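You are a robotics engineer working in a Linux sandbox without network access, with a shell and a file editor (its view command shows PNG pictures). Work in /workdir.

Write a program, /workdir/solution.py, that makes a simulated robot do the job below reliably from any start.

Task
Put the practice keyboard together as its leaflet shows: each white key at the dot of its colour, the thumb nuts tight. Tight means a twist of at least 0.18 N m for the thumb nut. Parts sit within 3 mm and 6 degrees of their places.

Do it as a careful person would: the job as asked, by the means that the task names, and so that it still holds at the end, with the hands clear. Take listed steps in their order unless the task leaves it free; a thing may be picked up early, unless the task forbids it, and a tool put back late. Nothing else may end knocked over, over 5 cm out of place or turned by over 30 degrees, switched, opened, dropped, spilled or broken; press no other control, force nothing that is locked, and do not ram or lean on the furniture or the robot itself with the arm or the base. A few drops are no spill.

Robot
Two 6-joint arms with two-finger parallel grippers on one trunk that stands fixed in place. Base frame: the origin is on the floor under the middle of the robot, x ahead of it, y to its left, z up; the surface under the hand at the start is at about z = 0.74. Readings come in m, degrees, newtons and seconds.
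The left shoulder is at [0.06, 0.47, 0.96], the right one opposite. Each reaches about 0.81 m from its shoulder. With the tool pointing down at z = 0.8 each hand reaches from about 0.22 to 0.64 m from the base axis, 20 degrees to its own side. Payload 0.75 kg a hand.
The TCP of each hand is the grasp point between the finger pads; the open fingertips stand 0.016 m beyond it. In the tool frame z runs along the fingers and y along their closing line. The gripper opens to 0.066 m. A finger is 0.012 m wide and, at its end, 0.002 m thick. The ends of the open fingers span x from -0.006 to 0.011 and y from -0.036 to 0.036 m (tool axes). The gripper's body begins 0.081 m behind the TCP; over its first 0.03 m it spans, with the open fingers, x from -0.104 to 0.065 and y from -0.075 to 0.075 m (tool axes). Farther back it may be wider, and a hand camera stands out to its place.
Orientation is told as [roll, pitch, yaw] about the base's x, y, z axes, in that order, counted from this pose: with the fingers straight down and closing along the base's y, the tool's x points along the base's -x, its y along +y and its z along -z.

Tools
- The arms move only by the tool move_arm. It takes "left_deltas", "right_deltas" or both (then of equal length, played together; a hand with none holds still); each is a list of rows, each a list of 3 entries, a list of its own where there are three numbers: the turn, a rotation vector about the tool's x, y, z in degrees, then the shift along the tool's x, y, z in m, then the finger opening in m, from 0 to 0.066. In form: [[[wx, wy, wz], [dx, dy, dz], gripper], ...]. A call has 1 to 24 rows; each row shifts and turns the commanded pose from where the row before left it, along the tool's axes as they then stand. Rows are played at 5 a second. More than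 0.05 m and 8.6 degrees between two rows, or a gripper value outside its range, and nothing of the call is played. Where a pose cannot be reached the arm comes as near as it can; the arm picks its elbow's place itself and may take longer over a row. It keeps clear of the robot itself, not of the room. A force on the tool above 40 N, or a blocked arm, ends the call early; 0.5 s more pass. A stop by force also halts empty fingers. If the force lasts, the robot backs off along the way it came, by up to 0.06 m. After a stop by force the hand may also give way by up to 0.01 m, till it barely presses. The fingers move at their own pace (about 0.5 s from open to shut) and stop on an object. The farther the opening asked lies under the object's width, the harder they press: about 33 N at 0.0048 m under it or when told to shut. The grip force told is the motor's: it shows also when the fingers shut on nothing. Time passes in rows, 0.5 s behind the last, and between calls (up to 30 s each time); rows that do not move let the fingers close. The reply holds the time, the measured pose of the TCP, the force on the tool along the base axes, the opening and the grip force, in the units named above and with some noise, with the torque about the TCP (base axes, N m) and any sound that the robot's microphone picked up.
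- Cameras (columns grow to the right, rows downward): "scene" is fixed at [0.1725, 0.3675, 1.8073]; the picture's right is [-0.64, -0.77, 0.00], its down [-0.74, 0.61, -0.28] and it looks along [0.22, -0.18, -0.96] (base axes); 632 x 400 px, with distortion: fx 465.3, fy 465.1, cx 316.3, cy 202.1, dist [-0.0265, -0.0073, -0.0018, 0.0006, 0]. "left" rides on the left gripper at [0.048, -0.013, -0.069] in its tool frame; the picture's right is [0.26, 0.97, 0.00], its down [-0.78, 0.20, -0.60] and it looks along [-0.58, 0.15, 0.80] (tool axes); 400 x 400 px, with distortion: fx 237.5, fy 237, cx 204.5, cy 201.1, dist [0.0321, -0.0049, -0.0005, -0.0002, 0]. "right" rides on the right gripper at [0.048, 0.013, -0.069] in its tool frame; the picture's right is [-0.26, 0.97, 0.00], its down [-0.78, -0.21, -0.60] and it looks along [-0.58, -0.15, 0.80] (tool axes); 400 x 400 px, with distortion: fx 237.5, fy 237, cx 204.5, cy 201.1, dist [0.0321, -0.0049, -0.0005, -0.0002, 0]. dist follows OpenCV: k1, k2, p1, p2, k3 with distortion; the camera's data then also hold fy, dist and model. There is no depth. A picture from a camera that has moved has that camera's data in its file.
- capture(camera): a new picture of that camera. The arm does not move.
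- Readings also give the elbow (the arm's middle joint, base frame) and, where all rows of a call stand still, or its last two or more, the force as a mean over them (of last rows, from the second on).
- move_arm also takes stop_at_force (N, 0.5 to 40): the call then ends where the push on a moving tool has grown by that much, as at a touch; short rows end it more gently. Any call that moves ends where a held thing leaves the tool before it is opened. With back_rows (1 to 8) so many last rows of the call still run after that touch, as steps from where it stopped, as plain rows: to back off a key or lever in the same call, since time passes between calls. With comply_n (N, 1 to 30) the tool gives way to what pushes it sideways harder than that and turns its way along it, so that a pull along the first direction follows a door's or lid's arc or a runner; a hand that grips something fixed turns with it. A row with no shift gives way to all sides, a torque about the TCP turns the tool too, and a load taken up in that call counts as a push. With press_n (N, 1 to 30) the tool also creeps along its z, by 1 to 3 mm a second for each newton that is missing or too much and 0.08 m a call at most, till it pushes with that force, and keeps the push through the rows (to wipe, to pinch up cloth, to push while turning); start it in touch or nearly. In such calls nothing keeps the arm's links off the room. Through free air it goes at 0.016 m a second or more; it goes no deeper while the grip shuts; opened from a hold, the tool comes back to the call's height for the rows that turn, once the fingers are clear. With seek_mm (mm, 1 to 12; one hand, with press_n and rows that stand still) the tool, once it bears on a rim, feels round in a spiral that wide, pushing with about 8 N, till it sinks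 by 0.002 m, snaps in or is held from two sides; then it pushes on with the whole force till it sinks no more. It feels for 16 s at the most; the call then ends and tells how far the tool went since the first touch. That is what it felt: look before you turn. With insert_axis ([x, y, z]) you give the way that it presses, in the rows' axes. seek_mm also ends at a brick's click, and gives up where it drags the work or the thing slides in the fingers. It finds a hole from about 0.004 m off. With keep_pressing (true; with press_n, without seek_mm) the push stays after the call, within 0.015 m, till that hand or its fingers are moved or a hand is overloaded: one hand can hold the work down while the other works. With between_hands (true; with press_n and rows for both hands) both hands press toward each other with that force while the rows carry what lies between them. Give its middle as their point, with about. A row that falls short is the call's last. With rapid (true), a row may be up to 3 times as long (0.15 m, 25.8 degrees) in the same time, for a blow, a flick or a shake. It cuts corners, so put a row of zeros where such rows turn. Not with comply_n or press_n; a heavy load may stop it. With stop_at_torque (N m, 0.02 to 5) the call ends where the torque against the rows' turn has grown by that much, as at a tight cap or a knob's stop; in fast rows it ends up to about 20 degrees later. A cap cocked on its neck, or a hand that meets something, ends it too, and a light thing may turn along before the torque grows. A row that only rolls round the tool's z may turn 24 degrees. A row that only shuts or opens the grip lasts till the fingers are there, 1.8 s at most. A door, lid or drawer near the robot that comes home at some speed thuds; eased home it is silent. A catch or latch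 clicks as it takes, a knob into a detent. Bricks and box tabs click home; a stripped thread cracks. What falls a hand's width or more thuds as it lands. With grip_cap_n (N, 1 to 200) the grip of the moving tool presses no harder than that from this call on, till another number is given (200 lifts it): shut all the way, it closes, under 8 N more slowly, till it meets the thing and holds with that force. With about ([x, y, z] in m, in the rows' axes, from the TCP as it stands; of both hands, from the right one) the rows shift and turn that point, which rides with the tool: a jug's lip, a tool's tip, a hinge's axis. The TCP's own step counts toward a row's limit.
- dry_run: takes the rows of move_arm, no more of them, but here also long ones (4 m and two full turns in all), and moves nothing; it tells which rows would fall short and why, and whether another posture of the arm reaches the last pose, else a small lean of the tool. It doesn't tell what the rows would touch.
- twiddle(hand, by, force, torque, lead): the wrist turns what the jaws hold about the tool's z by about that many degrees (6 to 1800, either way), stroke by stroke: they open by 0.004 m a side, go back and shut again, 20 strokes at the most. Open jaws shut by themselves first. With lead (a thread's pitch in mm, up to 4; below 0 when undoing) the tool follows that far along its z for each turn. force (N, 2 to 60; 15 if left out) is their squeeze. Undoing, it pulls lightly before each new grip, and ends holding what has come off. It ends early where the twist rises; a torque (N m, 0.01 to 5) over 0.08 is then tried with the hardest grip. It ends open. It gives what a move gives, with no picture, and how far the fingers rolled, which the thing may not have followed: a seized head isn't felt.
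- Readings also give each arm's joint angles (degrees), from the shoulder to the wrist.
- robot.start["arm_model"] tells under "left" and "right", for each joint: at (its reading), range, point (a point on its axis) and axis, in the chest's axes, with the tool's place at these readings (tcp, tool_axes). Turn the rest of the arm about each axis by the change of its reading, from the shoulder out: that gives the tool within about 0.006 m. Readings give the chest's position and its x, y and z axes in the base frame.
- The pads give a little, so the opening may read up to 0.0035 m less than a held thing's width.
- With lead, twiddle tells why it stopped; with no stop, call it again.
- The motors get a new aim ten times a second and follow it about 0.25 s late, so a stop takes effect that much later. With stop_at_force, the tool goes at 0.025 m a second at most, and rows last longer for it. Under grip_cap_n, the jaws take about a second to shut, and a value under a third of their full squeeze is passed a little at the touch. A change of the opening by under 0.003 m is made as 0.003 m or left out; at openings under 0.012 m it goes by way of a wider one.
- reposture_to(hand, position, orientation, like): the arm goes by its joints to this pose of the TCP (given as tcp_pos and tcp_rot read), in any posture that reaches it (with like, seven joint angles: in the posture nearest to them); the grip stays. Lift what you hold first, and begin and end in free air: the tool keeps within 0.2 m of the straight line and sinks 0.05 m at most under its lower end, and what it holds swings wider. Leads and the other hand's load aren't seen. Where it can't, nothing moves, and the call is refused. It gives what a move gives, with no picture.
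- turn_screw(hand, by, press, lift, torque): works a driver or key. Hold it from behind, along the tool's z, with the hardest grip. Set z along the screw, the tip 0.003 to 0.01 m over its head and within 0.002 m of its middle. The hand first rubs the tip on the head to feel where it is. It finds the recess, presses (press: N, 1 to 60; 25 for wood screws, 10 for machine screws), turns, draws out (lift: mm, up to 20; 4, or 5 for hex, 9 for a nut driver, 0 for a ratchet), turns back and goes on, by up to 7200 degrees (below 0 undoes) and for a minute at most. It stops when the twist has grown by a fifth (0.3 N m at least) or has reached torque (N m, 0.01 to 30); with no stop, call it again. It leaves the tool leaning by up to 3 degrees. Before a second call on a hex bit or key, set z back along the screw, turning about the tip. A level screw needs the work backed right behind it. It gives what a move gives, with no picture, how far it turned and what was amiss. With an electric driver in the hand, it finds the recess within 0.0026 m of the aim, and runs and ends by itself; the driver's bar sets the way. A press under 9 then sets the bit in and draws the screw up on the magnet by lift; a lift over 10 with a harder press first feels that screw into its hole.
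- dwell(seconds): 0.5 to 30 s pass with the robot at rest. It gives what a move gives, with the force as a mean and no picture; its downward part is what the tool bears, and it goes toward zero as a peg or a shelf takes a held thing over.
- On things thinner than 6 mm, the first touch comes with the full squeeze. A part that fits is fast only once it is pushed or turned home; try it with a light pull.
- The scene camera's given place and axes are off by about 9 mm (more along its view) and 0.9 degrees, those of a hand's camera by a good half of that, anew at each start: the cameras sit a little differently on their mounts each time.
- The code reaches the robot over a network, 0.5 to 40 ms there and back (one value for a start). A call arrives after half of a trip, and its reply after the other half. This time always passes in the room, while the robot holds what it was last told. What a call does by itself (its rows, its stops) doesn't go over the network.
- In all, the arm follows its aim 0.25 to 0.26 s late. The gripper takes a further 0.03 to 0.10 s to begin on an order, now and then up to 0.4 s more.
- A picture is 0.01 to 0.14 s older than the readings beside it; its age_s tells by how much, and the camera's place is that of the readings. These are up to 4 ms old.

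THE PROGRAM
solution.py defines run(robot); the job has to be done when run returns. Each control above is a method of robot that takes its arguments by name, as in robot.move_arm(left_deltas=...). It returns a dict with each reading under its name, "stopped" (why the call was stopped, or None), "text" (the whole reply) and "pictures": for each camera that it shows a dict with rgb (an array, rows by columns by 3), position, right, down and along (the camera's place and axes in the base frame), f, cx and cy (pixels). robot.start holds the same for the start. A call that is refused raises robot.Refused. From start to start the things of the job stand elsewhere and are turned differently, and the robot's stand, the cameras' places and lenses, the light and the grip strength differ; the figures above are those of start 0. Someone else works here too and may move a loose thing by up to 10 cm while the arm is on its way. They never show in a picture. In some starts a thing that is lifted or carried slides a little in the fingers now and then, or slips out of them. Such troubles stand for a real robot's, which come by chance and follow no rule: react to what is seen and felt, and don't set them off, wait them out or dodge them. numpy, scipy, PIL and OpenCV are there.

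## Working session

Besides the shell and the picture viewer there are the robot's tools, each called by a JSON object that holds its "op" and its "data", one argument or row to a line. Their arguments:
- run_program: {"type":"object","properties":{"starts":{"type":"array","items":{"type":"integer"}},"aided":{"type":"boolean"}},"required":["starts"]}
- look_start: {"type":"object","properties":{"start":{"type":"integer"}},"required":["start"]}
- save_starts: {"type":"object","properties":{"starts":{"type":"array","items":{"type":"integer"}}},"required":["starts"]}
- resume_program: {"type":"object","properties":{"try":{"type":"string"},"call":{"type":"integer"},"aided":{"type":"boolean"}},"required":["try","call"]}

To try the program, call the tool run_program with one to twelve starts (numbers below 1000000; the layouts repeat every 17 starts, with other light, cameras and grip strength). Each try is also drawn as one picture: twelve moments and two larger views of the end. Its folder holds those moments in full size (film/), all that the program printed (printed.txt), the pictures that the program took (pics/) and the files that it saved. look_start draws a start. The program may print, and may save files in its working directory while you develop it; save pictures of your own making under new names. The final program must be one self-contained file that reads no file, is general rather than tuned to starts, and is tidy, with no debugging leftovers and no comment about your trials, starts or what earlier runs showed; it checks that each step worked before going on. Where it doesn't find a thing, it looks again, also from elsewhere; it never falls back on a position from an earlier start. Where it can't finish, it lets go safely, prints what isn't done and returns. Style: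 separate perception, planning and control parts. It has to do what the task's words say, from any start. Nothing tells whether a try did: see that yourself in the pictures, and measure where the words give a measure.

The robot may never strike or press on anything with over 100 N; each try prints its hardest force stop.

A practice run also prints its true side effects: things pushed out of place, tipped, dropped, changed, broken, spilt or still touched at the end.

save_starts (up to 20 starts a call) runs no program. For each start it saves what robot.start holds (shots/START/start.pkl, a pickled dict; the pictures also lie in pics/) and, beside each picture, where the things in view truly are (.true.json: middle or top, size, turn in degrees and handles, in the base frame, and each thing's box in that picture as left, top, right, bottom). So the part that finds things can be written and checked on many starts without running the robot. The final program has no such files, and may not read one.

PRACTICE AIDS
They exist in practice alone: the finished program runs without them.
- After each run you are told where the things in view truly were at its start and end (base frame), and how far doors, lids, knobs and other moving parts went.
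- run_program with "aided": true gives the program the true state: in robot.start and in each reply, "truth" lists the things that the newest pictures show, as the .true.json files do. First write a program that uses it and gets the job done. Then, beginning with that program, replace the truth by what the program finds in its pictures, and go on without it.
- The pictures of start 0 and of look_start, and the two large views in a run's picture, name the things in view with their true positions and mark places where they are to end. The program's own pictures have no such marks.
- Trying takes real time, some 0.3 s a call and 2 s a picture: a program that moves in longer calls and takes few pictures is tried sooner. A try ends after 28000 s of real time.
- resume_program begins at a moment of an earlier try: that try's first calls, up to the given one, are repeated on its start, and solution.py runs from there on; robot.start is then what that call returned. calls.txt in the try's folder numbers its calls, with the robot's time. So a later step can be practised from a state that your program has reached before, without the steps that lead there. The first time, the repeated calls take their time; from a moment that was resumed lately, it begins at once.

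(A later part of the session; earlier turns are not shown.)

{"op": "run_program", "data": {
  "starts": [510,511,512,513,515,517,520,521,522,523,524,525]
}}

```text
start 510: the program ran to its end; ended at 1626 s after 883 calls; force stops 0; side effects: none; picture: runs/040_start510/film.png
truly, at the start (base frame, m): key bed middle [0.427, 0.189, 0.791], turned -90.0 degrees; do key middle [0.436, 0.516, 0.758], turned -90.0 degrees; re key middle [0.436, 0.387, 0.758], turned -90.0 degrees; mi key middle [0.435, 0.602, 0.758], turned -90.0 degrees; fa key middle [0.436, 0.344, 0.758], turned -90.0 degrees; sol key middle [0.436, 0.473, 0.758], turned -90.0 degrees; la key middle [0.436, 0.559, 0.758], turned -90.0 degrees; si key middle [0.436, 0.43, 0.758], turned -90.0 degrees; sharp key middle [0.451, 0.037, 0.763], turned -90.0 degrees; sharp key middle [0.451, -0.002, 0.763], turned -90.0 degrees; sharp key middle [0.451, -0.041, 0.763], turned -90.0 degrees; sharp key middle [0.522, -0.08, 0.763], turned -81.0 degrees; sharp key middle [0.451, -0.119, 0.763], turned -90.0 degrees; cheek block middle [0.438, -0.167, 0.767], turned -90.0 degrees; cheek block middle [0.317, -0.216, 0.767], turned -90.0 degrees; key stop rail middle [0.237, 0.36, 0.757], turned 86.0 degrees
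truly, at the end (base frame, m): key bed middle [0.427, 0.191, 0.791], turned -91.0 degrees; do key middle [0.437, 0.261, 0.785], turned -90.0 degrees; re key middle [0.436, 0.237, 0.785], turned -90.0 degrees; mi key middle [0.436, 0.214, 0.785], turned -90.0 degrees; fa key middle [0.436, 0.19, 0.785], turned -90.0 degrees; sol key middle [0.436, 0.167, 0.785], turned -90.0 degrees; la key middle [0.436, 0.143, 0.785], turned -90.0 degrees; si key middle [0.436, 0.12, 0.785], turned -91.0 degrees; sharp key middle [0.459, 0.251, 0.79], turned -90.0 degrees; sharp key middle [0.461, 0.223, 0.79], turned -90.0 degrees; sharp key middle [0.458, 0.182, 0.79], turned -91.0 degrees; sharp key middle [0.46, 0.128, 0.79], turned -90.0 degrees; sharp key middle [0.458, 0.155, 0.79], turned -90.0 degrees; cheek block middle [0.436, 0.092, 0.784], turned -91.0 degrees; cheek block middle [0.438, 0.288, 0.784], turned -91.0 degrees; key stop rail middle [0.476, 0.19, 0.81], turned 89.0 degrees
A nut holds against 0.33 N m, and is seen 0.9 mm from its place.
A nut holds against 0.37 N m, and is seen 1.9 mm from its place.
The keyboard is put together, and both nuts are tight.

start 511: the program ran to its end; ended at 1724 s after 896 calls; force stops 0; side effects: none; picture: runs/040_start511/film.png
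truly, at the start (base frame, m): key bed middle [0.43, 0.1, 0.791], turned -90.0 degrees; do key middle [0.44, 0.427, 0.758], turned -90.0 degrees; re key middle [0.44, 0.298, 0.758], turned -90.0 degrees; mi key middle [0.48, 0.516, 0.758], turned 84.0 degrees; fa key middle [0.44, 0.255, 0.758], turned -90.0 degrees; sol key middle [0.44, 0.384, 0.758], turned -90.0 degrees; la key middle [0.44, 0.47, 0.758], turned -90.0 degrees; si key middle [0.44, 0.341, 0.758], turned -90.0 degrees; sharp key middle [0.515, -0.052, 0.763], turned -97.0 degrees; sharp key middle [0.453, -0.091, 0.763], turned -90.0 degrees; sharp key middle [0.489, -0.133, 0.763], turned 84.0 degrees; sharp key middle [0.453, -0.169, 0.763], turned -90.0 degrees; sharp key middle [0.453, -0.208, 0.763], turned -90.0 degrees; cheek block middle [0.44, -0.256, 0.767], turned -90.0 degrees; cheek block middle [0.311, -0.32, 0.767], turned -94.0 degrees; key stop rail middle [0.265, 0.239, 0.757], turned -94.0 degrees
truly, at the end (base frame, m): key bed middle [0.43, 0.098, 0.791], turned -90.0 degrees; do key middle [0.439, 0.169, 0.785], turned -90.0 degrees; re key middle [0.439, 0.145, 0.785], turned -90.0 degrees; mi key middle [0.439, 0.122, 0.785], turned -90.0 degrees; fa key middle [0.441, 0.098, 0.785], turned -90.0 degrees; sol key middle [0.44, 0.075, 0.785], turned -89.0 degrees; la key middle [0.439, 0.051, 0.785], turned -90.0 degrees; si key middle [0.44, 0.027, 0.785], turned -89.0 degrees; sharp key middle [0.463, 0.159, 0.79], turned -89.0 degrees; sharp key middle [0.464, 0.063, 0.79], turned -90.0 degrees; sharp key middle [0.464, 0.036, 0.79], turned -90.0 degrees; sharp key middle [0.463, 0.09, 0.79], turned -90.0 degrees; sharp key middle [0.464, 0.131, 0.79], turned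 -89.0 degrees; cheek block middle [0.441, 0.0, 0.784], turned -90.0 degrees; cheek block middle [0.439, 0.196, 0.784], turned -89.0 degrees; key stop rail middle [0.481, 0.098, 0.81], turned -90.0 degrees
A nut holds against 0.40 N m, and is seen 0.3 mm from its place.
A nut holds against 0.42 N m, and is seen 1.3 mm from its place.
The keyboard is put together, and both nuts are tight.

start 512: the program ran to its end; ended at 2501 s after 1232 calls; force stops 0; side effects: none; picture: runs/040_start512/film.png
truly, at the start (base frame, m): key bed middle [0.531, 0.067, 0.791], turned -88.0 degrees; do key middle [0.53, 0.395, 0.758], turned -88.0 degrees; re key middle [0.535, 0.266, 0.758], turned -88.0 degrees; mi key middle [0.596, 0.495, 0.758], turned -99.0 degrees; fa key middle [0.536, 0.223, 0.758], turned -88.0 degrees; sol key middle [0.532, 0.352, 0.758], turned -88.0 degrees; la key middle [0.529, 0.438, 0.758], turned -88.0 degrees; si key middle [0.533, 0.309, 0.758], turned -88.0 degrees; sharp key middle [0.599, -0.085, 0.763], turned 93.0 degrees; sharp key middle [0.56, -0.123, 0.763], turned -88.0 degrees; sharp key middle [0.562, -0.162, 0.763], turned -88.0 degrees; sharp key middle [0.553, -0.192, 0.763], turned 95.0 degrees; sharp key middle [0.564, -0.24, 0.763], turned -88.0 degrees; cheek block middle [0.553, -0.288, 0.767], turned -88.0 degrees; cheek block middle [0.555, -0.341, 0.767], turned -88.0 degrees; key stop rail middle [0.32, 0.289, 0.757], turned -84.0 degrees
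truly, at the end (base frame, m): key bed middle [0.536, 0.064, 0.791], turned -88.0 degrees; do key middle [0.544, 0.135, 0.785], turned -88.0 degrees; re key middle [0.544, 0.112, 0.785], turned -88.0 degrees; mi key middle [0.545, 0.088, 0.785], turned -88.0 degrees; fa key middle [0.546, 0.065, 0.785], turned -88.0 degrees; sol key middle [0.546, 0.041, 0.785], turned -88.0 degrees; la key middle [0.547, 0.018, 0.785], turned -88.0 degrees; si key middle [0.548, -0.006, 0.785], turned -88.0 degrees; sharp key middle [0.569, 0.003, 0.79], turned -88.0 degrees; sharp key middle [0.57, 0.03, 0.79], turned -89.0 degrees; sharp key middle [0.568, 0.057, 0.79], turned -88.0 degrees; sharp key middle [0.566, 0.126, 0.79], turned -88.0 degrees; sharp key middle [0.566, 0.098, 0.79], turned -88.0 degrees; cheek block middle [0.548, -0.033, 0.784], turned -88.0 degrees; cheek block middle [0.542, 0.161, 0.784], turned -88.0 degrees; key stop rail middle [0.585, 0.065, 0.81], turned -88.0 degrees
A nut holds against 0.42 N m, and is seen 0.9 mm from its place.
Hitch: the nut does not find its pin.
A nut holds against 0.33 N m, and is seen 1.9 mm from its place.
The keyboard is put together, and both nuts are tight.

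start 513: the program ran to its end; ended at 1705 s after 953 calls; force stops 0; side effects: none; picture: runs/040_start513/film.png
truly, at the start (base frame, m): key bed middle [0.448, -0.048, 0.791], turned -92.0 degrees; do key middle [0.468, 0.279, 0.758], turned -92.0 degrees; re key middle [0.464, 0.15, 0.758], turned -92.0 degrees; mi key middle [0.47, 0.365, 0.758], turned -92.0 degrees; fa key middle [0.463, 0.107, 0.758], turned -92.0 degrees; sol key middle [0.466, 0.236, 0.758], turned -92.0 degrees; la key middle [0.446, 0.327, 0.758], turned -90.0 degrees; si key middle [0.465, 0.193, 0.758], turned -92.0 degrees; sharp key middle [0.467, -0.2, 0.763], turned -92.0 degrees; sharp key middle [0.466, -0.239, 0.763], turned -92.0 degrees; sharp key middle [0.465, -0.278, 0.763], turned -92.0 degrees; sharp key middle [0.463, -0.317, 0.763], turned -92.0 degrees; sharp key middle [0.462, -0.356, 0.763], turned -92.0 degrees; cheek block middle [0.421, -0.407, 0.767], turned 90.0 degrees; cheek block middle [0.446, -0.457, 0.767], turned -92.0 degrees; key stop rail middle [0.245, 0.185, 0.757], turned -97.0 degrees
truly, at the end (base frame, m): key bed middle [0.448, -0.051, 0.791], turned -93.0 degrees; do key middle [0.461, 0.019, 0.785], turned -93.0 degrees; re key middle [0.46, -0.005, 0.785], turned -93.0 degrees; mi key middle [0.459, -0.028, 0.785], turned -93.0 degrees; fa key middle [0.457, -0.052, 0.785], turned -93.0 degrees; sol key middle [0.456, -0.075, 0.785], turned -94.0 degrees; la key middle [0.455, -0.099, 0.785], turned -93.0 degrees; si key middle [0.453, -0.122, 0.785], turned -93.0 degrees; sharp key middle [0.479, -0.115, 0.79], turned -93.0 degrees; sharp key middle [0.479, -0.089, 0.79], turned -93.0 degrees; sharp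 key middle [0.482, -0.02, 0.79], turned -94.0 degrees; sharp key middle [0.485, 0.008, 0.79], turned -93.0 degrees; sharp key middle [0.48, -0.062, 0.79], turned -93.0 degrees; cheek block middle [0.464, 0.045, 0.784], turned -93.0 degrees; cheek block middle [0.452, -0.149, 0.784], turned -94.0 degrees; key stop rail middle [0.497, -0.053, 0.81], turned -93.0 degrees
Hitch: the right arm did not get through.
A nut holds against 0.42 N m, and is seen 0.2 mm from its place.
A nut holds against 0.36 N m, and is seen 1.4 mm from its place.
The keyboard is put together, and both nuts are tight.

start 515: the program ran to its end; ended at 1912 s after 978 calls; force stops 0; side effects: none; picture: runs/040_start515/film.png
truly, at the start (base frame, m): key bed middle [0.43, 0.1, 0.791], turned -90.0 degrees; do key middle [0.44, 0.427, 0.758], turned -90.0 degrees; re key middle [0.44, 0.298, 0.758], turned -90.0 degrees; mi key middle [0.44, 0.513, 0.758], turned -90.0 degrees; fa key middle [0.44, 0.255, 0.758], turned -90.0 degrees; sol key middle [0.44, 0.384, 0.758], turned -90.0 degrees; la key middle [0.44, 0.47, 0.758], turned -90.0 degrees; si key middle [0.44, 0.341, 0.758], turned -90.0 degrees; sharp key middle [0.453, -0.052, 0.763], turned -90.0 degrees; sharp key middle [0.453, -0.091, 0.763], turned -90.0 degrees; sharp key middle [0.453, -0.13, 0.763], turned -90.0 degrees; sharp key middle [0.453, -0.169, 0.763], turned -90.0 degrees; sharp key middle [0.453, -0.208, 0.763], turned -90.0 degrees; cheek block middle [0.265, -0.279, 0.767], turned 2.0 degrees; cheek block middle [0.44, -0.309, 0.767], turned -90.0 degrees; key stop rail middle [0.262, 0.352, 0.757], turned 93.0 degrees
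truly, at the end (base frame, m): key bed middle [0.432, 0.098, 0.791], turned -89.0 degrees; do key middle [0.441, 0.169, 0.785], turned -89.0 degrees; re key middle [0.442, 0.145, 0.785], turned -89.0 degrees; mi key middle [0.441, 0.122, 0.785], turned -89.0 degrees; fa key middle [0.442, 0.098, 0.785], turned -89.0 degrees; sol key middle [0.442, 0.075, 0.785], turned -90.0 degrees; la key middle [0.442, 0.051, 0.785], turned -90.0 degrees; si key middle [0.443, 0.028, 0.785], turned -89.0 degrees; sharp key middle [0.466, 0.16, 0.79], turned -89.0 degrees; sharp key middle [0.466, 0.036, 0.79], turned -89.0 degrees; sharp key middle [0.465, 0.063, 0.79], turned -89.0 degrees; sharp key middle [0.464, 0.09, 0.79], turned -89.0 degrees; sharp key middle [0.465, 0.131, 0.79], turned -89.0 degrees; cheek block middle [0.422, 0.195, 0.784], turned 91.0 degrees; cheek block middle [0.443, 0.001, 0.784], turned -89.0 degrees; key stop rail middle [0.482, 0.099, 0.81], turned 91.0 degrees
Hitch: the fa has slipped.
Hitch: the rail binds on its pin.
A nut holds against 0.39 N m, and is seen 0.1 mm from its place.
A nut holds against 0.48 N m, and is seen 1.3 mm from its place.
The keyboard is put together, and both nuts are tight.

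start 517: the program ran to its end; ended at 1658 s after 882 calls; force stops 0; side effects: none; picture: runs/040_start517/film.png
truly, at the start (base frame, m): key bed middle [0.446, 0.018, 0.791], turned -99.0 degrees; do key middle [0.561, 0.348, 0.758], turned -92.0 degrees; re key middle [0.557, 0.219, 0.758], turned -92.0 degrees; mi key middle [0.563, 0.434, 0.758], turned -92.0 degrees; fa key middle [0.556, 0.176, 0.758], turned -92.0 degrees; sol key middle [0.56, 0.305, 0.758], turned -92.0 degrees; la key middle [0.562, 0.391, 0.758], turned -92.0 degrees; si key middle [0.559, 0.262, 0.758], turned -92.0 degrees; sharp key middle [0.56, -0.132, 0.763], turned -92.0 degrees; sharp key middle [0.559, -0.171, 0.763], turned -92.0 degrees; sharp key middle [0.558, -0.21, 0.763], turned -92.0 degrees; sharp key middle [0.557, -0.249, 0.763], turned -92.0 degrees; sharp key middle [0.556, -0.288, 0.763], turned -92.0 degrees; cheek block middle [0.541, -0.335, 0.767], turned -92.0 degrees; cheek block middle [0.54, -0.388, 0.767], turned -92.0 degrees; key stop rail middle [0.349, 0.361, 0.757], turned 82.0 degrees
truly, at the end (base frame, m): key bed middle [0.443, 0.013, 0.791], turned -99.0 degrees; do key middle [0.464, 0.081, 0.785], turned -99.0 degrees; re key middle [0.461, 0.058, 0.785], turned -99.0 degrees; mi key middle [0.457, 0.035, 0.785], turned -99.0 degrees; fa key middle [0.453, 0.012, 0.785], turned -99.0 degrees; sol key middle [0.449, -0.011, 0.785], turned -99.0 degrees; la key middle [0.447, -0.035, 0.785], turned -99.0 degrees; si key middle [0.442, -0.058, 0.785], turned -99.0 degrees; sharp key middle [0.467, -0.053, 0.79], turned -100.0 degrees; sharp key middle [0.471, -0.027, 0.79], turned -100.0 degrees; sharp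 key middle [0.474, 0.0, 0.79], turned -99.0 degrees; sharp key middle [0.485, 0.069, 0.79], turned -99.0 degrees; sharp key middle [0.48, 0.041, 0.79], turned -99.0 degrees; cheek block middle [0.437, -0.085, 0.784], turned -99.0 degrees; cheek block middle [0.468, 0.108, 0.784], turned -99.0 degrees; key stop rail middle [0.492, 0.006, 0.81], turned 81.0 degrees
A nut holds against 0.39 N m, and is seen 0.5 mm from its place.
A nut holds against 0.34 N m, and is seen 0.9 mm from its place.
The keyboard is put together, and both nuts are tight.

start 520: the program ran to its end; ended at 1905 s after 1071 calls; force stops 0; side effects: none; picture: runs/040_start520/film.png
truly, at the start (base frame, m): key bed middle [0.415, 0.013, 0.791], turned -90.0 degrees; do key middle [0.425, 0.34, 0.758], turned -90.0 degrees; re key middle [0.425, 0.211, 0.758], turned -90.0 degrees; mi key middle [0.432, 0.429, 0.758], turned 95.0 degrees; fa key middle [0.425, 0.168, 0.758], turned -90.0 degrees; sol key middle [0.425, 0.297, 0.758], turned -90.0 degrees; la key middle [0.425, 0.383, 0.758], turned -90.0 degrees; si key middle [0.425, 0.254, 0.758], turned -90.0 degrees; sharp key middle [0.438, -0.139, 0.763], turned -90.0 degrees; sharp key middle [0.438, -0.178, 0.763], turned -90.0 degrees; sharp key middle [0.438, -0.217, 0.763], turned -90.0 degrees; sharp key middle [0.438, -0.256, 0.763], turned -90.0 degrees; sharp key middle [0.47, -0.308, 0.763], turned 92.0 degrees; cheek block middle [0.425, -0.343, 0.767], turned -90.0 degrees; cheek block middle [0.425, -0.396, 0.767], turned -90.0 degrees; key stop rail middle [0.25, 0.293, 0.757], turned -90.0 degrees
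truly, at the end (base frame, m): key bed middle [0.416, 0.012, 0.791], turned -91.0 degrees; do key middle [0.427, 0.083, 0.785], turned -91.0 degrees; re key middle [0.427, 0.059, 0.785], turned -91.0 degrees; mi key middle [0.426, 0.036, 0.785], turned -90.0 degrees; fa key middle [0.426, 0.012, 0.785], turned -91.0 degrees; sol key middle [0.426, -0.011, 0.785], turned -91.0 degrees; la key middle [0.425, -0.034, 0.785], turned -91.0 degrees; si key middle [0.426, -0.058, 0.785], turned -91.0 degrees; sharp key middle [0.449, -0.023, 0.79], turned -90.0 degrees; sharp key middle [0.449, 0.003, 0.79], turned -91.0 degrees; sharp key middle [0.451, 0.073, 0.79], turned -91.0 degrees; sharp key middle [0.448, 0.045, 0.79], turned -91.0 degrees; sharp key middle [0.449, -0.05, 0.79], turned -91.0 degrees; cheek block middle [0.427, 0.11, 0.784], turned -90.0 degrees; cheek block middle [0.424, -0.086, 0.784], turned -91.0 degrees; key stop rail middle [0.466, 0.012, 0.81], turned -91.0 degrees
Hitch: the re has slipped.
Hitch: the left arm did not get through.
A nut holds against 0.27 N m, and is seen 0.4 mm from its place.
Hitch: the right arm did not get through.
Hitch: the fingers do not get down to the nut.
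A nut holds against 0.27 N m, and is seen 1.2 mm from its place.
The keyboard is put together, and both nuts are tight.

start 521: the program ran to its end; ended at 1767 s after 932 calls; force stops 0; side effects: none; picture: runs/040_start521/film.png
truly, at the start (base frame, m): key bed middle [0.435, 0.044, 0.791], turned -90.0 degrees; do key middle [0.442, 0.371, 0.758], turned -90.0 degrees; re key middle [0.443, 0.242, 0.758], turned -90.0 degrees; mi key middle [0.559, 0.509, 0.751], turned -91.0 degrees; fa key middle [0.444, 0.199, 0.758], turned -90.0 degrees; sol key middle [0.443, 0.328, 0.758], turned -90.0 degrees; la key middle [0.442, 0.414, 0.758], turned -90.0 degrees; si key middle [0.443, 0.285, 0.758], turned -90.0 degrees; sharp key middle [0.459, -0.108, 0.763], turned -90.0 degrees; sharp key middle [0.459, -0.147, 0.763], turned -90.0 degrees; sharp key middle [0.459, -0.186, 0.763], turned -90.0 degrees; sharp key middle [0.46, -0.225, 0.763], turned -90.0 degrees; sharp key middle [0.46, -0.264, 0.763], turned -90.0 degrees; cheek block middle [0.311, -0.293, 0.767], turned 180.0 degrees; cheek block middle [0.536, -0.376, 0.767], turned -95.0 degrees; key stop rail middle [0.268, 0.322, 0.757], turned -90.0 degrees
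truly, at the end (base frame, m): key bed middle [0.431, 0.045, 0.791], turned -91.0 degrees; do key middle [0.442, 0.115, 0.785], turned -90.0 degrees; re key middle [0.441, 0.091, 0.785], turned -90.0 degrees; mi key middle [0.44, 0.068, 0.785], turned -91.0 degrees; fa key middle [0.44, 0.045, 0.785], turned -90.0 degrees; sol key middle [0.44, 0.021, 0.785], turned -90.0 degrees; la key middle [0.44, -0.002, 0.785], turned -91.0 degrees; si key middle [0.44, -0.026, 0.785], turned -91.0 degrees; sharp key middle [0.464, -0.018, 0.79], turned -91.0 degrees; sharp key middle [0.464, 0.009, 0.79], turned -90.0 degrees; sharp key middle [0.463, 0.077, 0.79], turned -90.0 degrees; sharp key middle [0.464, 0.105, 0.79], turned -90.0 degrees; sharp key middle [0.463, 0.036, 0.79], turned -90.0 degrees; cheek block middle [0.442, 0.143, 0.784], turned -91.0 degrees; cheek block middle [0.439, -0.053, 0.784], turned -91.0 degrees; key stop rail middle [0.481, 0.044, 0.81], turned -91.0 degrees
A nut holds against 0.39 N m, and is seen 0.3 mm from its place.
Hitch: the fingers do not get down to the nut.
A nut holds against 0.49 N m, and is seen 1.3 mm from its place.
The keyboard is put together, and both nuts are tight.

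start 522: the program ran to its end; ended at 1723 s after 926 calls; force stops 0; side effects: none; picture: runs/040_start522/film.png
truly, at the start (base frame, m): key bed middle [0.421, 0.036, 0.791], turned -90.0 degrees; do key middle [0.429, 0.363, 0.758], turned -90.0 degrees; re key middle [0.43, 0.234, 0.758], turned -90.0 degrees; mi key middle [0.429, 0.449, 0.758], turned -90.0 degrees; fa key middle [0.431, 0.191, 0.758], turned -90.0 degrees; sol key middle [0.43, 0.32, 0.758], turned -90.0 degrees; la key middle [0.429, 0.406, 0.758], turned -90.0 degrees; si key middle [0.43, 0.277, 0.758], turned -90.0 degrees; sharp key middle [0.445, -0.116, 0.763], turned -90.0 degrees; sharp key middle [0.446, -0.155, 0.763], turned -90.0 degrees; sharp key middle [0.501, -0.186, 0.763], turned -86.0 degrees; sharp key middle [0.446, -0.233, 0.763], turned -90.0 degrees; sharp key middle [0.446, -0.272, 0.763], turned -90.0 degrees; cheek block middle [0.434, -0.32, 0.767], turned -90.0 degrees; cheek block middle [0.498, -0.366, 0.767], turned 87.0 degrees; key stop rail middle [0.255, 0.315, 0.757], turned -90.0 degrees
truly, at the end (base frame, m): key bed middle [0.42, 0.033, 0.791], turned -90.0 degrees; do key middle [0.43, 0.103, 0.785], turned -90.0 degrees; re key middle [0.43, 0.079, 0.785], turned -90.0 degrees; mi key middle [0.43, 0.056, 0.785], turned -90.0 degrees; fa key middle [0.43, 0.033, 0.785], turned -91.0 degrees; sol key middle [0.429, 0.01, 0.785], turned -90.0 degrees; la key middle [0.429, -0.014, 0.785], turned -90.0 degrees; si key middle [0.43, -0.037, 0.785], turned -90.0 degrees; sharp key middle [0.453, -0.029, 0.79], turned -91.0 degrees; sharp key middle [0.452, 0.024, 0.79], turned -90.0 degrees; sharp key middle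 [0.454, -0.002, 0.79], turned -91.0 degrees; sharp key middle [0.454, 0.093, 0.79], turned -90.0 degrees; sharp key middle [0.452, 0.066, 0.79], turned -90.0 degrees; cheek block middle [0.43, 0.131, 0.784], turned -90.0 degrees; cheek block middle [0.429, -0.065, 0.784], turned -90.0 degrees; key stop rail middle [0.469, 0.033, 0.81], turned -90.0 degrees
Hitch: the sharp has slipped.
Hitch: the sharp has slipped.
Hitch: the fingers did not close on the rail.
A nut holds against 0.34 N m, and is seen 0.0 mm from its place.
A nut holds against 0.32 N m, and is seen 2.1 mm from its place.
The keyboard is put together, and both nuts are tight.

start 523: the program ran to its end; ended at 2191 s after 1078 calls; force stops 0; side effects: none; picture: runs/040_start523/film.png
truly, at the start (base frame, m): key bed middle [0.486, 0.07, 0.791], turned -89.0 degrees; do key middle [0.49, 0.397, 0.758], turned -89.0 degrees; re key middle [0.492, 0.268, 0.758], turned -89.0 degrees; mi key middle [0.488, 0.483, 0.758], turned -89.0 degrees; fa key middle [0.493, 0.225, 0.758], turned -89.0 degrees; sol key middle [0.491, 0.354, 0.758], turned -89.0 degrees; la key middle [0.489, 0.44, 0.758], turned -89.0 degrees; si key middle [0.491, 0.311, 0.758], turned -89.0 degrees; sharp key middle [0.512, -0.082, 0.763], turned -89.0 degrees; sharp key middle [0.517, -0.11, 0.763], turned 91.0 degrees; sharp key middle [0.513, -0.16, 0.763], turned -89.0 degrees; sharp key middle [0.514, -0.199, 0.763], turned -89.0 degrees; sharp key middle [0.515, -0.238, 0.763], turned -89.0 degrees; cheek block middle [0.503, -0.286, 0.767], turned -89.0 degrees; cheek block middle [0.504, -0.339, 0.767], turned -89.0 degrees; key stop rail middle [0.28, 0.332, 0.757], turned 107.0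 degrees
truly, at the end (base frame, m): key bed middle [0.486, 0.072, 0.791], turned -89.0 degrees; do key middle [0.494, 0.142, 0.785], turned -89.0 degrees; re key middle [0.494, 0.119, 0.785], turned -89.0 degrees; mi key middle [0.495, 0.096, 0.785], turned -89.0 degrees; fa key middle [0.495, 0.072, 0.785], turned -89.0 degrees; sol key middle [0.496, 0.048, 0.785], turned -89.0 degrees; la key middle [0.496, 0.025, 0.785], turned -89.0 degrees; si key middle [0.497, 0.001, 0.785], turned -89.0 degrees; sharp key middle [0.52, 0.038, 0.79], turned -89.0 degrees; sharp key middle [0.519, 0.011, 0.79], turned -89.0 degrees; sharp key middle [0.518, 0.064, 0.79], turned -90.0 degrees; sharp key middle [0.517, 0.134, 0.79], turned -89.0 degrees; sharp key middle [0.517, 0.105, 0.79], turned -89.0 degrees; cheek block middle [0.494, 0.17, 0.784], turned -89.0 degrees; cheek block middle [0.497, -0.025, 0.784], turned -90.0 degrees; key stop rail middle [0.535, 0.073, 0.81], turned -89.0 degrees
Hitch: the fa is not where it was.
Hitch: the sol is not in its seat.
Hitch: the sol is not where it was.
A nut holds against 0.30 N m, and is seen 0.4 mm from its place.
A nut holds against 0.31 N m, and is seen 1.4 mm from its place.
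The keyboard is put together, and both nuts are tight.

start 524: the program ran to its end; ended at 2045 s after 1026 calls; force stops 0; side effects: none; picture: runs/040_start524/film.png
truly, at the start (base frame, m): key bed middle [0.49, 0.012, 0.791], turned -88.0 degrees; do key middle [0.489, 0.339, 0.758], turned -88.0 degrees; re key middle [0.493, 0.21, 0.758], turned -88.0 degrees; mi key middle [0.486, 0.425, 0.758], turned -88.0 degrees; fa key middle [0.495, 0.167, 0.758], turned -88.0 degrees; sol key middle [0.49, 0.296, 0.758], turned -88.0 degrees; la key middle [0.487, 0.382, 0.758], turned -88.0 degrees; si key middle [0.492, 0.253, 0.758], turned -88.0 degrees; sharp key middle [0.518, -0.139, 0.763], turned -88.0 degrees; sharp key middle [0.52, -0.178, 0.763], turned -88.0 degrees; sharp key middle [0.471, -0.215, 0.763], turned -88.0 degrees; sharp key middle [0.522, -0.256, 0.763], turned -88.0 degrees; sharp key middle [0.524, -0.295, 0.763], turned -88.0 degrees; cheek block middle [0.512, -0.344, 0.767], turned -88.0 degrees; cheek block middle [0.514, -0.397, 0.767], turned -88.0 degrees; key stop rail middle [0.292, 0.326, 0.757], turned 72.0 degrees
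truly, at the end (base frame, m): key bed middle [0.493, 0.01, 0.791], turned -88.0 degrees; do key middle [0.501, 0.081, 0.785], turned -88.0 degrees; re key middle [0.501, 0.057, 0.785], turned -88.0 degrees; mi key middle [0.501, 0.034, 0.785], turned -88.0 degrees; fa key middle [0.503, 0.011, 0.785], turned -89.0 degrees; sol key middle [0.503, -0.013, 0.785], turned -89.0 degrees; la key middle [0.504, -0.036, 0.785], turned -88.0 degrees; si key middle [0.505, -0.06, 0.785], turned -88.0 degrees; sharp key middle [0.527, -0.024, 0.79], turned -88.0 degrees; sharp key middle [0.525, 0.003, 0.79], turned -89.0 degrees; sharp key middle [0.523, 0.072, 0.79], turned -89.0 degrees; sharp key middle [0.527, -0.051, 0.79], turned -89.0 degrees; sharp key middle [0.525, 0.044, 0.79], turned -88.0 degrees; cheek block middle [0.5, 0.107, 0.784], turned -89.0 degrees; cheek block middle [0.506, -0.087, 0.784], turned -88.0 degrees; key stop rail middle [0.542, 0.011, 0.81], turned 92.0 degrees
Hitch: the si is not where it was.
Hitch: the cheek has slipped.
A nut holds against 0.34 N m, and is seen 1.5 mm from its place.
A nut holds against 0.36 N m, and is seen 1.5 mm from its place.
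The keyboard is put together, and both nuts are tight.

start 525: the program ran to its end; ended at 2134 s after 1119 calls; force stops 0; side effects: none; picture: runs/040_start525/film.png
truly, at the start (base frame, m): key bed middle [0.483, 0.158, 0.791], turned -90.0 degrees; do key middle [0.491, 0.485, 0.758], turned -90.0 degrees; re key middle [0.492, 0.356, 0.758], turned -90.0 degrees; mi key middle [0.491, 0.571, 0.758], turned -90.0 degrees; fa key middle [0.492, 0.313, 0.758], turned -90.0 degrees; sol key middle [0.492, 0.442, 0.758], turned -90.0 degrees; la key middle [0.491, 0.528, 0.758], turned -90.0 degrees; si key middle [0.492, 0.399, 0.758], turned -90.0 degrees; sharp key middle [0.507, 0.006, 0.763], turned -90.0 degrees; sharp key middle [0.507, -0.033, 0.763], turned -90.0 degrees; sharp key middle [0.507, -0.072, 0.763], turned -90.0 degrees; sharp key middle [0.508, -0.111, 0.763], turned -90.0 degrees; sharp key middle [0.508, -0.15, 0.763], turned -90.0 degrees; cheek block middle [0.495, -0.198, 0.767], turned -90.0 degrees; cheek block middle [0.497, -0.264, 0.767], turned -79.0 degrees; key stop rail middle [0.317, 0.534, 0.757], turned 101.0 degrees
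truly, at the end (base frame, m): key bed middle [0.484, 0.157, 0.791], turned -90.0 degrees; do key middle [0.494, 0.228, 0.785], turned -90.0 degrees; re key middle [0.494, 0.204, 0.785], turned -89.0 degrees; mi key middle [0.494, 0.181, 0.785], turned -89.0 degrees; fa key middle [0.493, 0.157, 0.785], turned -90.0 degrees; sol key middle [0.494, 0.134, 0.785], turned -90.0 degrees; la key middle [0.495, 0.11, 0.785], turned -90.0 degrees; si key middle [0.494, 0.087, 0.785], turned -90.0 degrees; sharp key middle [0.516, 0.218, 0.79], turned -89.0 degrees; sharp key middle [0.516, 0.191, 0.79], turned -90.0 degrees; sharp key middle [0.518, 0.096, 0.79], turned -90.0 degrees; sharp key middle [0.517, 0.122, 0.79], turned -90.0 degrees; sharp key middle [0.517, 0.149, 0.79], turned -90.0 degrees; cheek block middle [0.495, 0.059, 0.784], turned -90.0 degrees; cheek block middle [0.493, 0.255, 0.784], turned -90.0 degrees; key stop rail middle [0.534, 0.157, 0.81], turned -89.0 degrees
Hitch: the do has slipped.
Hitch: the sol is not where it was.
Hitch: the la has slipped.
Hitch: the cheek has slipped.
Hitch: the right arm did not get through.
Hitch: the fingers do not get down to the cheek.
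Hitch: the fingers do not get down to the cheek.
Hitch: the fingers did not close on the cheek.
Hitch: the cheek has slipped.
Hitch: the nut has slipped.
A nut holds against 0.41 N m, and is seen 1.3 mm from its place.
A nut holds against 0.44 N m, and is seen 1.7 mm from its place.
The keyboard is put together, and both nuts are tight.
```

```bash
cd /workdir; sed -n 55,116p src/22_kit.py; sed -n 1,30p src/45_find.py; ls runs/040_start515/pics | grep png | sed 's/.png//' | tr '\n' ' ' | cut -c1-2500
```

```text
    return Shape([box("black", (0, 58.5), tail, body), box("black", (3, 58.5), around(0, 10), (KEY_HEIGHT, 28.6)),
                  box("maple", (58.5, 163.6), tail, body)] + key_fittings(67.7))


def bar_shape(material, length, width, height, holes):
    return Shape([box(material, (0, length), around(0, width), (0, height))]
                 + [rod("hole", x, 0, radius, (-PRINT, height + PRINT)) for x, radius in holes])


def nut_shape():
    return Shape([rod("brass", 0, 0, 13, (4.1, NUT_HEIGHT - 0.7)), rod("brass", 0, 0, 12.3, (3.4, NUT_HEIGHT)),
                  rod("brass", 0, 0, 8, (0, 3.4)), rod("bore", 0, 0, 3.35, (-PRINT, NUT_HEIGHT + PRINT))])


SHAPES = {"bed": bed_shape(), **{note: white_key_shape(note) for note in NOTES}, "sharp": sharp_shape(),
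          "cheek": bar_shape("walnut", 210, 24.8, CHEEK_HEIGHT, ((45, 3.7), (145.8, 3.7))),
          "rail": bar_shape("red", 222, 23.8, RAIL_HEIGHT, ((13, 3.85), (209, 3.85))), "nut": nut_shape()}


class Part:
    """One thing of the kit. Its pose is None while it isn't known where the thing is."""

    def __init__(self, name, place=None):
        self.name, self.shape, self.pose = name, SHAPES[name], place
        self.kind = "key" if name in NOTES else name

    @property
    def middle(self):
        return apply(self.pose, self.shape.middle)

    @property
    def upright(self):
        return self.pose[2, 2] > 0.95 if self.kind == "nut" else not quarter_turns(self.pose)

    @property
    def on_edge(self):
        """Whether this is a nut that lies on neither face. It mirrors the room then, and its turn is hard to see."""
        return self.kind == "nut" and abs(self.pose[2, 2]) < 0.95

    @property
    def lowest(self):
        return apply(self.pose, self.shape.corners)[:, 2].min()


# A step of the leaflet: the part, its seat in the bed's frame, and the pins (x, y, top) that it goes on to.
Step = collections.namedtuple("Step", "name seat pins")


def key_step(name, y, hole_x):
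    return Step(name, shift(BALANCE_X - hole_x, y, KEY_SEAT), ((BALANCE_X, y, BALANCE_TOP), (GUIDE_X, y, GUIDE_TOP)))


STUDS = ((STUD_X, STUD_Y, STUD_TOP), (STUD_X, -STUD_Y, STUD_TOP))
RAIL_SEAT = BED_TOP + CHEEK_HEIGHT
STEPS = ([key_step(note, y, 114.25) for note, y in NOTE_Y.items()]
         + [key_step("sharp", y, 67.7) for y in SHARP_Y]
         + [Step("cheek", shift(DOWEL_X - 45, stud[1], BED_TOP), (stud, (DOWEL_X, stud[1], DOWEL_TOP)))
            for stud in STUDS]
         + [Step("rail", shift(STUD_X, -111, RAIL_SEAT) @ turn_z(np.pi / 2), STUDS)]
         + [Step("nut", shift(*stud[:2], RAIL_SEAT + RAIL_HEIGHT), (stud,)) for stud in STUDS])
TABLE, MAT_THICKNESS = 740.0, 9.0


# ======================================================================
# Perception: finding the kit's things in pictures
# ======================================================================

# Patches (material, span in x, span in y) by which each kind of thing shows from above; "-" marks an absent material.
MARKS = {
    "bed": [[("felt", (-70, -50), (-76, 76)), ("felt", (97, 109), (-76, 76)), ("walnut", (-38, 0), (-90, 90)),
             ("walnut", (-96, -82), (-100, 100)), ("walnut", (-74, -58), (91, 104)),
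             ("walnut", (-74, -58), (-104, -91)), ("-walnut", (-150, -134), (-100, 100))]],
    "key": [[("white", (70, 101), (-3, 3)), ("white", (30, 70), (-3, 3)), ("maple", (109, 140), (-3, 3)),
             ("maple", (140, 188), (-3, 3)), ("-white", (58, 100), (12, 15)), ("-white", (58, 100), (-15, -12))],
            [("white", (28, 40), (-4, 4)), ("white", (3, 28), (-4, 4)), ("maple", (50, 120), (-3, 3)),
             ("maple", (120, 205), (-3, 3)), ("-white", (5, 40), (17, 21)), ("-white", (5, 40), (-21, -17))]],
    "sharp": [[("black", (32, 52), (-3, 3)), ("black", (6, 32), (-3, 3)), ("maple", (64, 95), (-3, 3)),
               ("maple", (95, 150), (-3, 3)), ("-white", (-20, -5), (-3, 3))]],
    "cheek": [[("walnut", (70, 140), (-9, 9)), ("walnut", (3, 70), (-9, 9)), ("walnut", (140, 207), (-9, 9)),
               ("-walnut", (-24, -12), (-9, 9)), ("-walnut", (222, 234), (-9, 9))]],
    "rail": [[("red", (74, 148), (-8, 8)), ("red", (3, 74), (-8, 8)), ("red", (148, 219), (-8, 8)),
              ("-red", (3, 219), (21, 25)), ("-red", (3, 219), (-25, -21))]],
    "nut": [[("brass", (-8, 8), (-8, 8)), ("-white", (-16, 16), (-16, 16)), ("-brass", (20, 26), (-16, 16)),
             ("-brass", (-26, -20), (-16, 16))]],
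}
SURFACES = ("anything", "mat", "walnut", "maple", "white", "black", "felt", "red", "brass")
SURE, LOCKED = 0.68, 0.7
LIKELY = {"key": 0.47, "sharp": 0.5, "cheek": 0.6, "rail": 0.5, "nut": 0.57}
LIKELY_ASTRAY = {"key": 0.39, "sharp": 0.42, "cheek": 0.52, "rail": 0.42, "nut": 0.55}


def surface_odds(view):
000_left 000_right 000_scene 005_left 007_left 010_left 012_left 014_left 017_left 019_left 021_left 025_right 027_right 030_right 032_right 035_right 037_right 040_right 042_right 045_right 047_right 050_right 052_right 055_right 057_right 063_left 065_left 068_left 070_left 073_left 075_left 078_left 080_left 084_left 090_left 093_left 095_left 097_left 1006_left 1012_left 101_left 1024_left 1035_left 1039_left 103_left 110_left 112_left 116_left 121_left 123_left 126_left 128_left 130_left 133_left 140_left 143_left 146_left 153_left 155_left 160_left 162_left 164_left 167_left 174_left 176_left 179_left 184_left 190_left 192_left 194_left 196_left 199_left 204_left 206_left 208_left 210_left 213_left 215_left 218_left 225_left 227_left 229_left 234_left 236_left 238_left 241_left 243_left 245_left 252_left 255_left 258_left 264_left 266_left 269_left 271_left 273_left 275_left 282_left 285_left 288_left 293_left 295_left 297_left 299_left 302_left 304_left 311_left 313_left 315_left 321_left 323_left 325_left 327_left 329_left 331_left 337_left 340_left 344_right 350_right 352_right 354_right 364_left 370_left 372_left 376_left 378_left 380_left 382_left 388_left 390_left 395_right 400_right 402_right 404_right 413_left 419_left 421_left 424_left 426_left 428_left 430_left 437_left 439_left 444_right 449_right 451_right 453_right 455_right 459_right 461_right 467_right 469_right 471_right 476_right 478_right 480_right 482_right 486_right 488_right 494_right 496_right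 499_right 505_right 507_right 510_right 519_left 524_left 526_left 529_left 531_left 536_left 543_left 549_left 551_left 558_left 560_left 566_right 572_right 574_right 577_right 585_right 592_right 594_right 598_right 600_right 602_right 609_right 615_right 617_right 621_left 627_left 629_left 631_left 633_left 635_left 637_left 639_left 641_left 643_left 645_left 647_left 649_left 651_left 653_left 658_left 660_left 662_left 664_left 666_left 668_left 670_left 672_left 674_left 681_right 685_left 693_left 695_left 697_left 699_left 704_left 706_left 708_left 710_left 712_left 714_left 722_left 725_left 728_left 733_left 735_left 737_left 739_left 741_left 743_left 750_left 760_left 768_left 777_left 785_left 795_left 803_left 811_left 820_left 829_left 837_left 845_left 854_left 865_left 869_right 874_right 876_right 878_right 880_right 883_right 885_right 892_left 900_left 906_left 912_left 919_left 926_left 932_left 938_left 944_left 950_left 957_left 963_left 969_left 975_left 982_lef
```

```bash
cd /workdir && sed -n 1,258p src/75_look.py
```

```text
# ======================================================================
# Control: looking around
# ======================================================================

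class Trouble(Exception):
    """A step didn't work out as it should."""


class Lookout:
    """Takes the hands to where they are needed, one at a time, and keeps the bench up to date from their cameras."""

    def __init__(self, arms, bench):
        self.arms, self.bench = arms, bench

    def park(self, arm):
        if np.abs(arm.joints - arm.parked).max() > 8 * DEG:
            arm.travel(arm.parked, self.bench.level + HIGH_ENOUGH)

    def send(self, arm, joints):
        """Takes one arm to a posture, with the other out of its way."""
        for other in self.arms:
            if other is not arm:
                self.park(other)
        if joints is None or not arm.travel(joints, self.bench.level + HIGH_ENOUGH):
            raise Trouble(f"the {arm.side} arm did not get through")

    def look_at(self, arm, target, distances, used=()):
        """A view of a target from a good place; None if the arm has none, or has its hand full."""
        directions = [unit(target - view.pose[:3, 3]) for view in used]
        joints, _ = best_vantage(arm.kinematics, arm.joints, np.array(target), self.bench.level, distances, directions)
        if joints is None or arm.held:
            return None
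        arm.opening = WIDE_OPEN
        self.send(arm, joints)
        return arm.picture()

    def look_over(self, place, count, distance):
        """Up to so many views of a place from different sides, by the nearest empty hand that can take them."""
        views = []
        for arm in sorted(self.arms, key=lambda arm: np.linalg.norm(arm.kinematics.shoulder - place)):
            while len(views) < count and (view := self.look_at(arm, place, (distance, distance + 50), views)):
                views.append(view)
        return views

    def scan(self, arm, offset=0):
        """Views of the arm's half of the table."""
        side = np.sign(arm.kinematics.shoulder[1])
        rows = [(x, side * (y - offset), self.bench.level)
                for k, y in enumerate((560, 400, 230, 60)[int(side < 0):]) for x in (320, 510)[::(-1) ** k]]
        return [view for view in (self.look_at(arm, target, (270,)) for target in rows) if view]

    def survey(self):
        """Finds the bed, learns each arm's errors from many looks at it, and finds the parts."""
        bench, views, locked = self.bench, [], []
        for arm in self.arms:
            views += self.scan(arm)
        for arm in self.arms[::-1]:
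            views += self._study_bed(arm, views, locked)
        for view in views:
            view.pose = view.pose if view in locked else view.kinematics.camera(view.joints)
            view.hide_fingers(WIDE_OPEN, 9)
        bench.outline_mat(views)
        find_parts(views, bench)
        self._refine(views)
        find_parts(views, bench)

    def _first_lock(self, views):
        """One of these views that shows the bed well, set in the bed's world."""
        for view in sorted(views, key=lambda view: -surface_odds(view)[..., SURFACES.index("walnut")].sum())[:6]:
            view.hide_fingers(WIDE_OPEN, 16)
            bed = find_bed(view, self.bench.level)
            if bed:
                self.bench.bed = self.bench.bed or bed
                view.pose = self.bench.bed.pose @ inverse(bed.pose) @ view.pose
                return view
        return None

    def _study_bed(self, arm, earlier, locked):
        """Takes varied views of the bed and calibrates the arm on them. Adds those that show the bed to `locked`."""
        bench, side = self.bench, np.sign(arm.kinematics.shoulder[1])
        for other in [None] + self.arms:
            if not bench.bed:
                self._first_lock(self.scan(other, 85) if other else earlier)
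        if not bench.bed:
            raise Trouble("the key bed is nowhere to be seen")
        target = apply(bench.bed.pose, (-25, 0, BED_TOP))
        target[1] = side * max(side * target[1] + 25, -50)
        views = []
        for joints in varied_vantages(arm.kinematics, [target], bench.level, 8)[::-1 if arm.joints[5] > 0 else 1]:
            self.send(arm, joints)
            views.append(arm.picture())
        waiting = [view for view in views + earlier if view.kinematics is arm.kinematics]
        own = [self._first_lock(waiting)]
        if own[0] is None:
            raise Trouble(f"the {arm.side} camera does not find the key bed")
        waiting.remove(own[0])
        arm.gain /= colour_excess(own, bench.bed)
        calibrate(locked + own, [bench.bed])
        while waiting:
            view = min(waiting, key=lambda view: min(np.abs(view.joints - known.joints).sum() for known in own))
            waiting.remove(view)
            view.pose = arm.kinematics.camera(view.joints)
            view.hide_fingers(WIDE_OPEN, 16)
            if lock(view, [bench.bed], 10 if len(own) < 4 else 5, 4) > LOCKED:
                own.append(view)
                if len(own) < 5:
                    calibrate(locked + own, [bench.bed])
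        locked += own
        calibrate(locked, [bench.bed])
        arm.gain /= colour_excess(own, bench.bed)
        trace("calibrated", arm.side, len(own), arm.kinematics.errors.round(2), arm.gain.round(2))
        return views

    def _refine(self, views):
        """Calibrates once more, with the parts that lie flat on the mat as further landmarks."""
        bench = self.bench
        flat = [part for part in bench.loose if part.pose[2, 2] > 0.997
                and abs(apply(part.pose, part.shape.middle * (1, 0, 0))[2] - bench.level) < 4]
        for part in flat:
            middle = part.shape.middle * (1, 1, 0)
            part.pose = shift(*part.middle[:2], bench.level) @ turn_z(heading(part.pose)) @ shift(*-middle)
        landmarks = [bench.bed] + flat
        for reach in (6, 3):
            calibrate(views, landmarks, reach)
        for view in views:
            view.hide_fingers(WIDE_OPEN)
        trace("refined", [arm.kinematics.errors.round(2) for arm in self.arms], np.std([slack(v).moved / [1, 1, 1, DEG, DEG, DEG] for v in views], 0).round(2))

    def check_bed(self):
        """Finds out where the bed is now. Returns a view of it, or None."""
        for aside in (0, -90, 90):
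            for view in self.look_over(apply(self.bench.bed.pose, (-15, aside, KEY_SEAT)), 1, 270):
                found = follow_bed(view, self.bench)
                trace_view(view, [self.bench.bed] + self.bench.fitted, "check_bed %s %s" % (found, brief(self.bench.bed.pose)))
                if found:
                    return view
        return None

    def check_place(self, place, again=True):
        """Looks closely at the loose parts around a place, and once more where that leaves a doubt."""
        views = self.look_over(np.r_[place[:2], min(place[2], self.bench.level + 40)], 3, 240)
        hints = review(views, self.bench)
        trace_views(views, self.bench.loose, "check_place %s" % self.bench.missing())
        if again and hints:
            self.check_place(hints[0], again=False)

    def find_missing(self):
        """Searches the bed and the whole table for as long as a part is missing."""
        if self.bench.missing():
            self.check_place(self.bench.bed.middle)
        for offset, arm in itertools.product((85, 0), self.arms):
            if self.bench.missing():
                views = self.scan(arm, offset)
                hints = review(views, self.bench)
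                trace_views(views, self.bench.loose, "find_missing %s" % self.bench.missing())
                for place in hints:
                    self.check_place(place, again=False)

    def astray(self, view):
        """The fitted parts that a view of the bed does not show in their seats."""
        bench, found = self.bench, []
        for part in bench.fitted:
            seen = Part(part.name, part.pose)
            if clearest_views([view], seen, 1, least=0.4):
                rating = rate([view], seen, bench.apart_from(part), (7, 3),
                              resting([seen], 1.0, 0.8, lift=1.5, tilt=0.5))
                trace("astray?", part.name, round(rating, 2), round(misfit(seen, part.pose), 1))
                if rating < 0.3 or misfit(seen, part.pose) > 5:
                    found.append(part)
        return found

    def sight_part(self, arm, part):
        """Looks at a loose part from where the hand is. Returns whether it lies about where it was believed to."""
        view = arm.picture()
        rating = rate_along([view], part, self.bench.apart_from(part))
        trace_view(view, [part], "part %s %.2f" % (part.name, rating))
        return rating > (0.22 if part.on_edge else 0.35 if self.bench.perched(part) else LIKELY[part.kind] - 0.04)

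    def sight_offer(self, taker, giver):
        """Measures, from one hand, where the other holds its part."""
        view, part = taker.picture(), giver.held
        points = hand_points(round(giver.width))[0]
        fingers = points[:, 2] > -75
        for portion in (points[:, 2] < -60, fingers & (points[:, 1] > 0), fingers & (points[:, 1] < 0)):
            view.blank(view.free, apply(giver.tool, points[portion]), 5)
        rating = rate_aloft(view, part, giver.tool)
        trace_view(view, [part], "offer %.2f %s" % (rating, brief(inverse(giver.tool @ giver.hold) @ part.pose)))
        if rating < 0.3:
            raise Trouble(f"the {part.name} has slipped")

    def fit_load(self, arm, view, holds=()):
        """Tries ways in which the part may sit in the fingers, and keeps the best. Returns whether any of them fits."""
        part, pad, best = arm.held, shift(PAD_MIDDLE, 0, 10), (0.0, arm.hold)
        slides = [pad @ shift(x, 0, z) @ turn_y(pitch * DEG) @ inverse(pad) @ arm.hold
                  for x, z in ((0, 0), (0, 5), (7, 0), (-7, 0)) for pitch in (0, -6, 6, -13, 13, -21, 21)]
        for hold in [arm.hold, *holds, *slides[1:]]:
            part.pose = arm.tool @ hold
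            support = fit_edges([view], [part], [in_hand(part, arm.tool, 1.5)], reaches=(12, 6, 3), spacing=4)[part]
            rating = support.rating + 0.06 * (hold is arm.hold)
            best = max(best, (rating, inverse(arm.tool) @ part.pose), key=lambda entry: entry[0])
            if rating > 0.76:
                break
        trace("load", part.name, round(best[0], 2), brief(best[1] @ inverse(arm.hold)), arm.width)
        arm.hold = best[1]
        part.pose = arm.tool @ arm.hold
        trace_view(view, [part], "load")
        return best[0] > 0.39

    def sight_load(self, arm, holds=()):
        """Measures how the part sits in the fingers."""
        if not arm.holding or not self.fit_load(arm, arm.picture(), holds):
            raise Trouble(f"the {arm.held.name} has slipped")
        if arm.errand.final and arm.width > arm.errand.grasp.width + 1.2:
            raise Trouble(f"the {arm.held.name} sits askew in the fingers")

    def sight_bed(self, arm, first=False):
        """Measures where the hand and its load are over the bed."""
        part, bench = arm.held, self.bench
        if not arm.holding:
            raise Trouble(f"the {part.name} has slipped")
        view = arm.picture()
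        if not self.fit_load(arm, view):
            raise Trouble(f"the {part.name} has slipped")
        if first:
            close_in(view, bench, [part])
            arm.trust(view)
        stand_ins, plays = ([], []) if part.kind in ("key", "sharp") else bench.stand_ins()
        landmarks, camera = [bench.bed] + stand_ins, slack(view, [part])
        freedoms = [camera, in_hand(part, arm.tool, 0.5), bench.sliding(stand_ins, 1.5 if first else 0.6)] + plays
        support = fit_edges([view], landmarks + [part], freedoms,
                            [] if stand_ins else bench.fitted, (5, 3), 6 if stand_ins else 4)
        found = pooled([support[landmark] for landmark in landmarks])
        trace_view(view, [bench.bed, part] + (stand_ins or bench.fitted), "bed %.2f all %.2f %d load %.2f %s" % (support[bench.bed].share, *found[:2], support[part].rating, (camera.moved / [1, 1, 1, DEG, DEG, DEG]).round(1)))
        if found.share < (0.41 if first else 0.25):
            raise Trouble("the key bed is not where it was")
        arm.trust(view)
        arm.hold = inverse(arm.tool) @ part.pose

    def sight_seated(self, arm, part, seat):
        """Measures from two sides how far a part that was let go is off its seat; infinite if it isn't seen."""
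        bench, middle, views, rated = self.bench, shift(*part.shape.middle), [arm.picture()], []
        views += filter(None, [self.look_at(arm, part.middle, (190, 230, 270), views)])
        stand_ins, plays = bench.stand_ins()
        fit_edges(views, [bench.bed] + stand_ins,
                  [slack(view) for view in views] + plays + [bench.sliding(stand_ins, 1.0)], [part], (8, 3), 7)
        for lift, pitch in ((0, 0), (5, 0), (11, 0), (18, 0), (9, 5), (9, -5), (25, 0), (25, 5), (20, -12)):
            part.pose = bench.bed.pose @ shift(z=lift) @ seat @ middle @ turn_y(pitch * DEG) @ inverse(middle)
            rating = rate(views, part, [bench.bed] + stand_ins, (6, 3), resting([part], 0.9, 0.7, lift=2.5, tilt=0.9))
            off = misfit(part, bench.bed.pose @ seat)
            rated.append((rating - 0.006 * min(off, 8), off, part.pose))
            if rating > 0.6 and off < 1.8:
                break
        rating, off, part.pose = max(rated, key=lambda entry: entry[0])
        trace("seated", [np.round(entry[:2], 2).tolist() for entry in rated[:3]], round(rating, 2), brief(inverse(bench.bed.pose @ seat @ middle) @ part.pose @ middle))
        trace_views(views, [bench.bed] + stand_ins + [part], "seated")
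        return off if rating > 0.4 else np.inf
```

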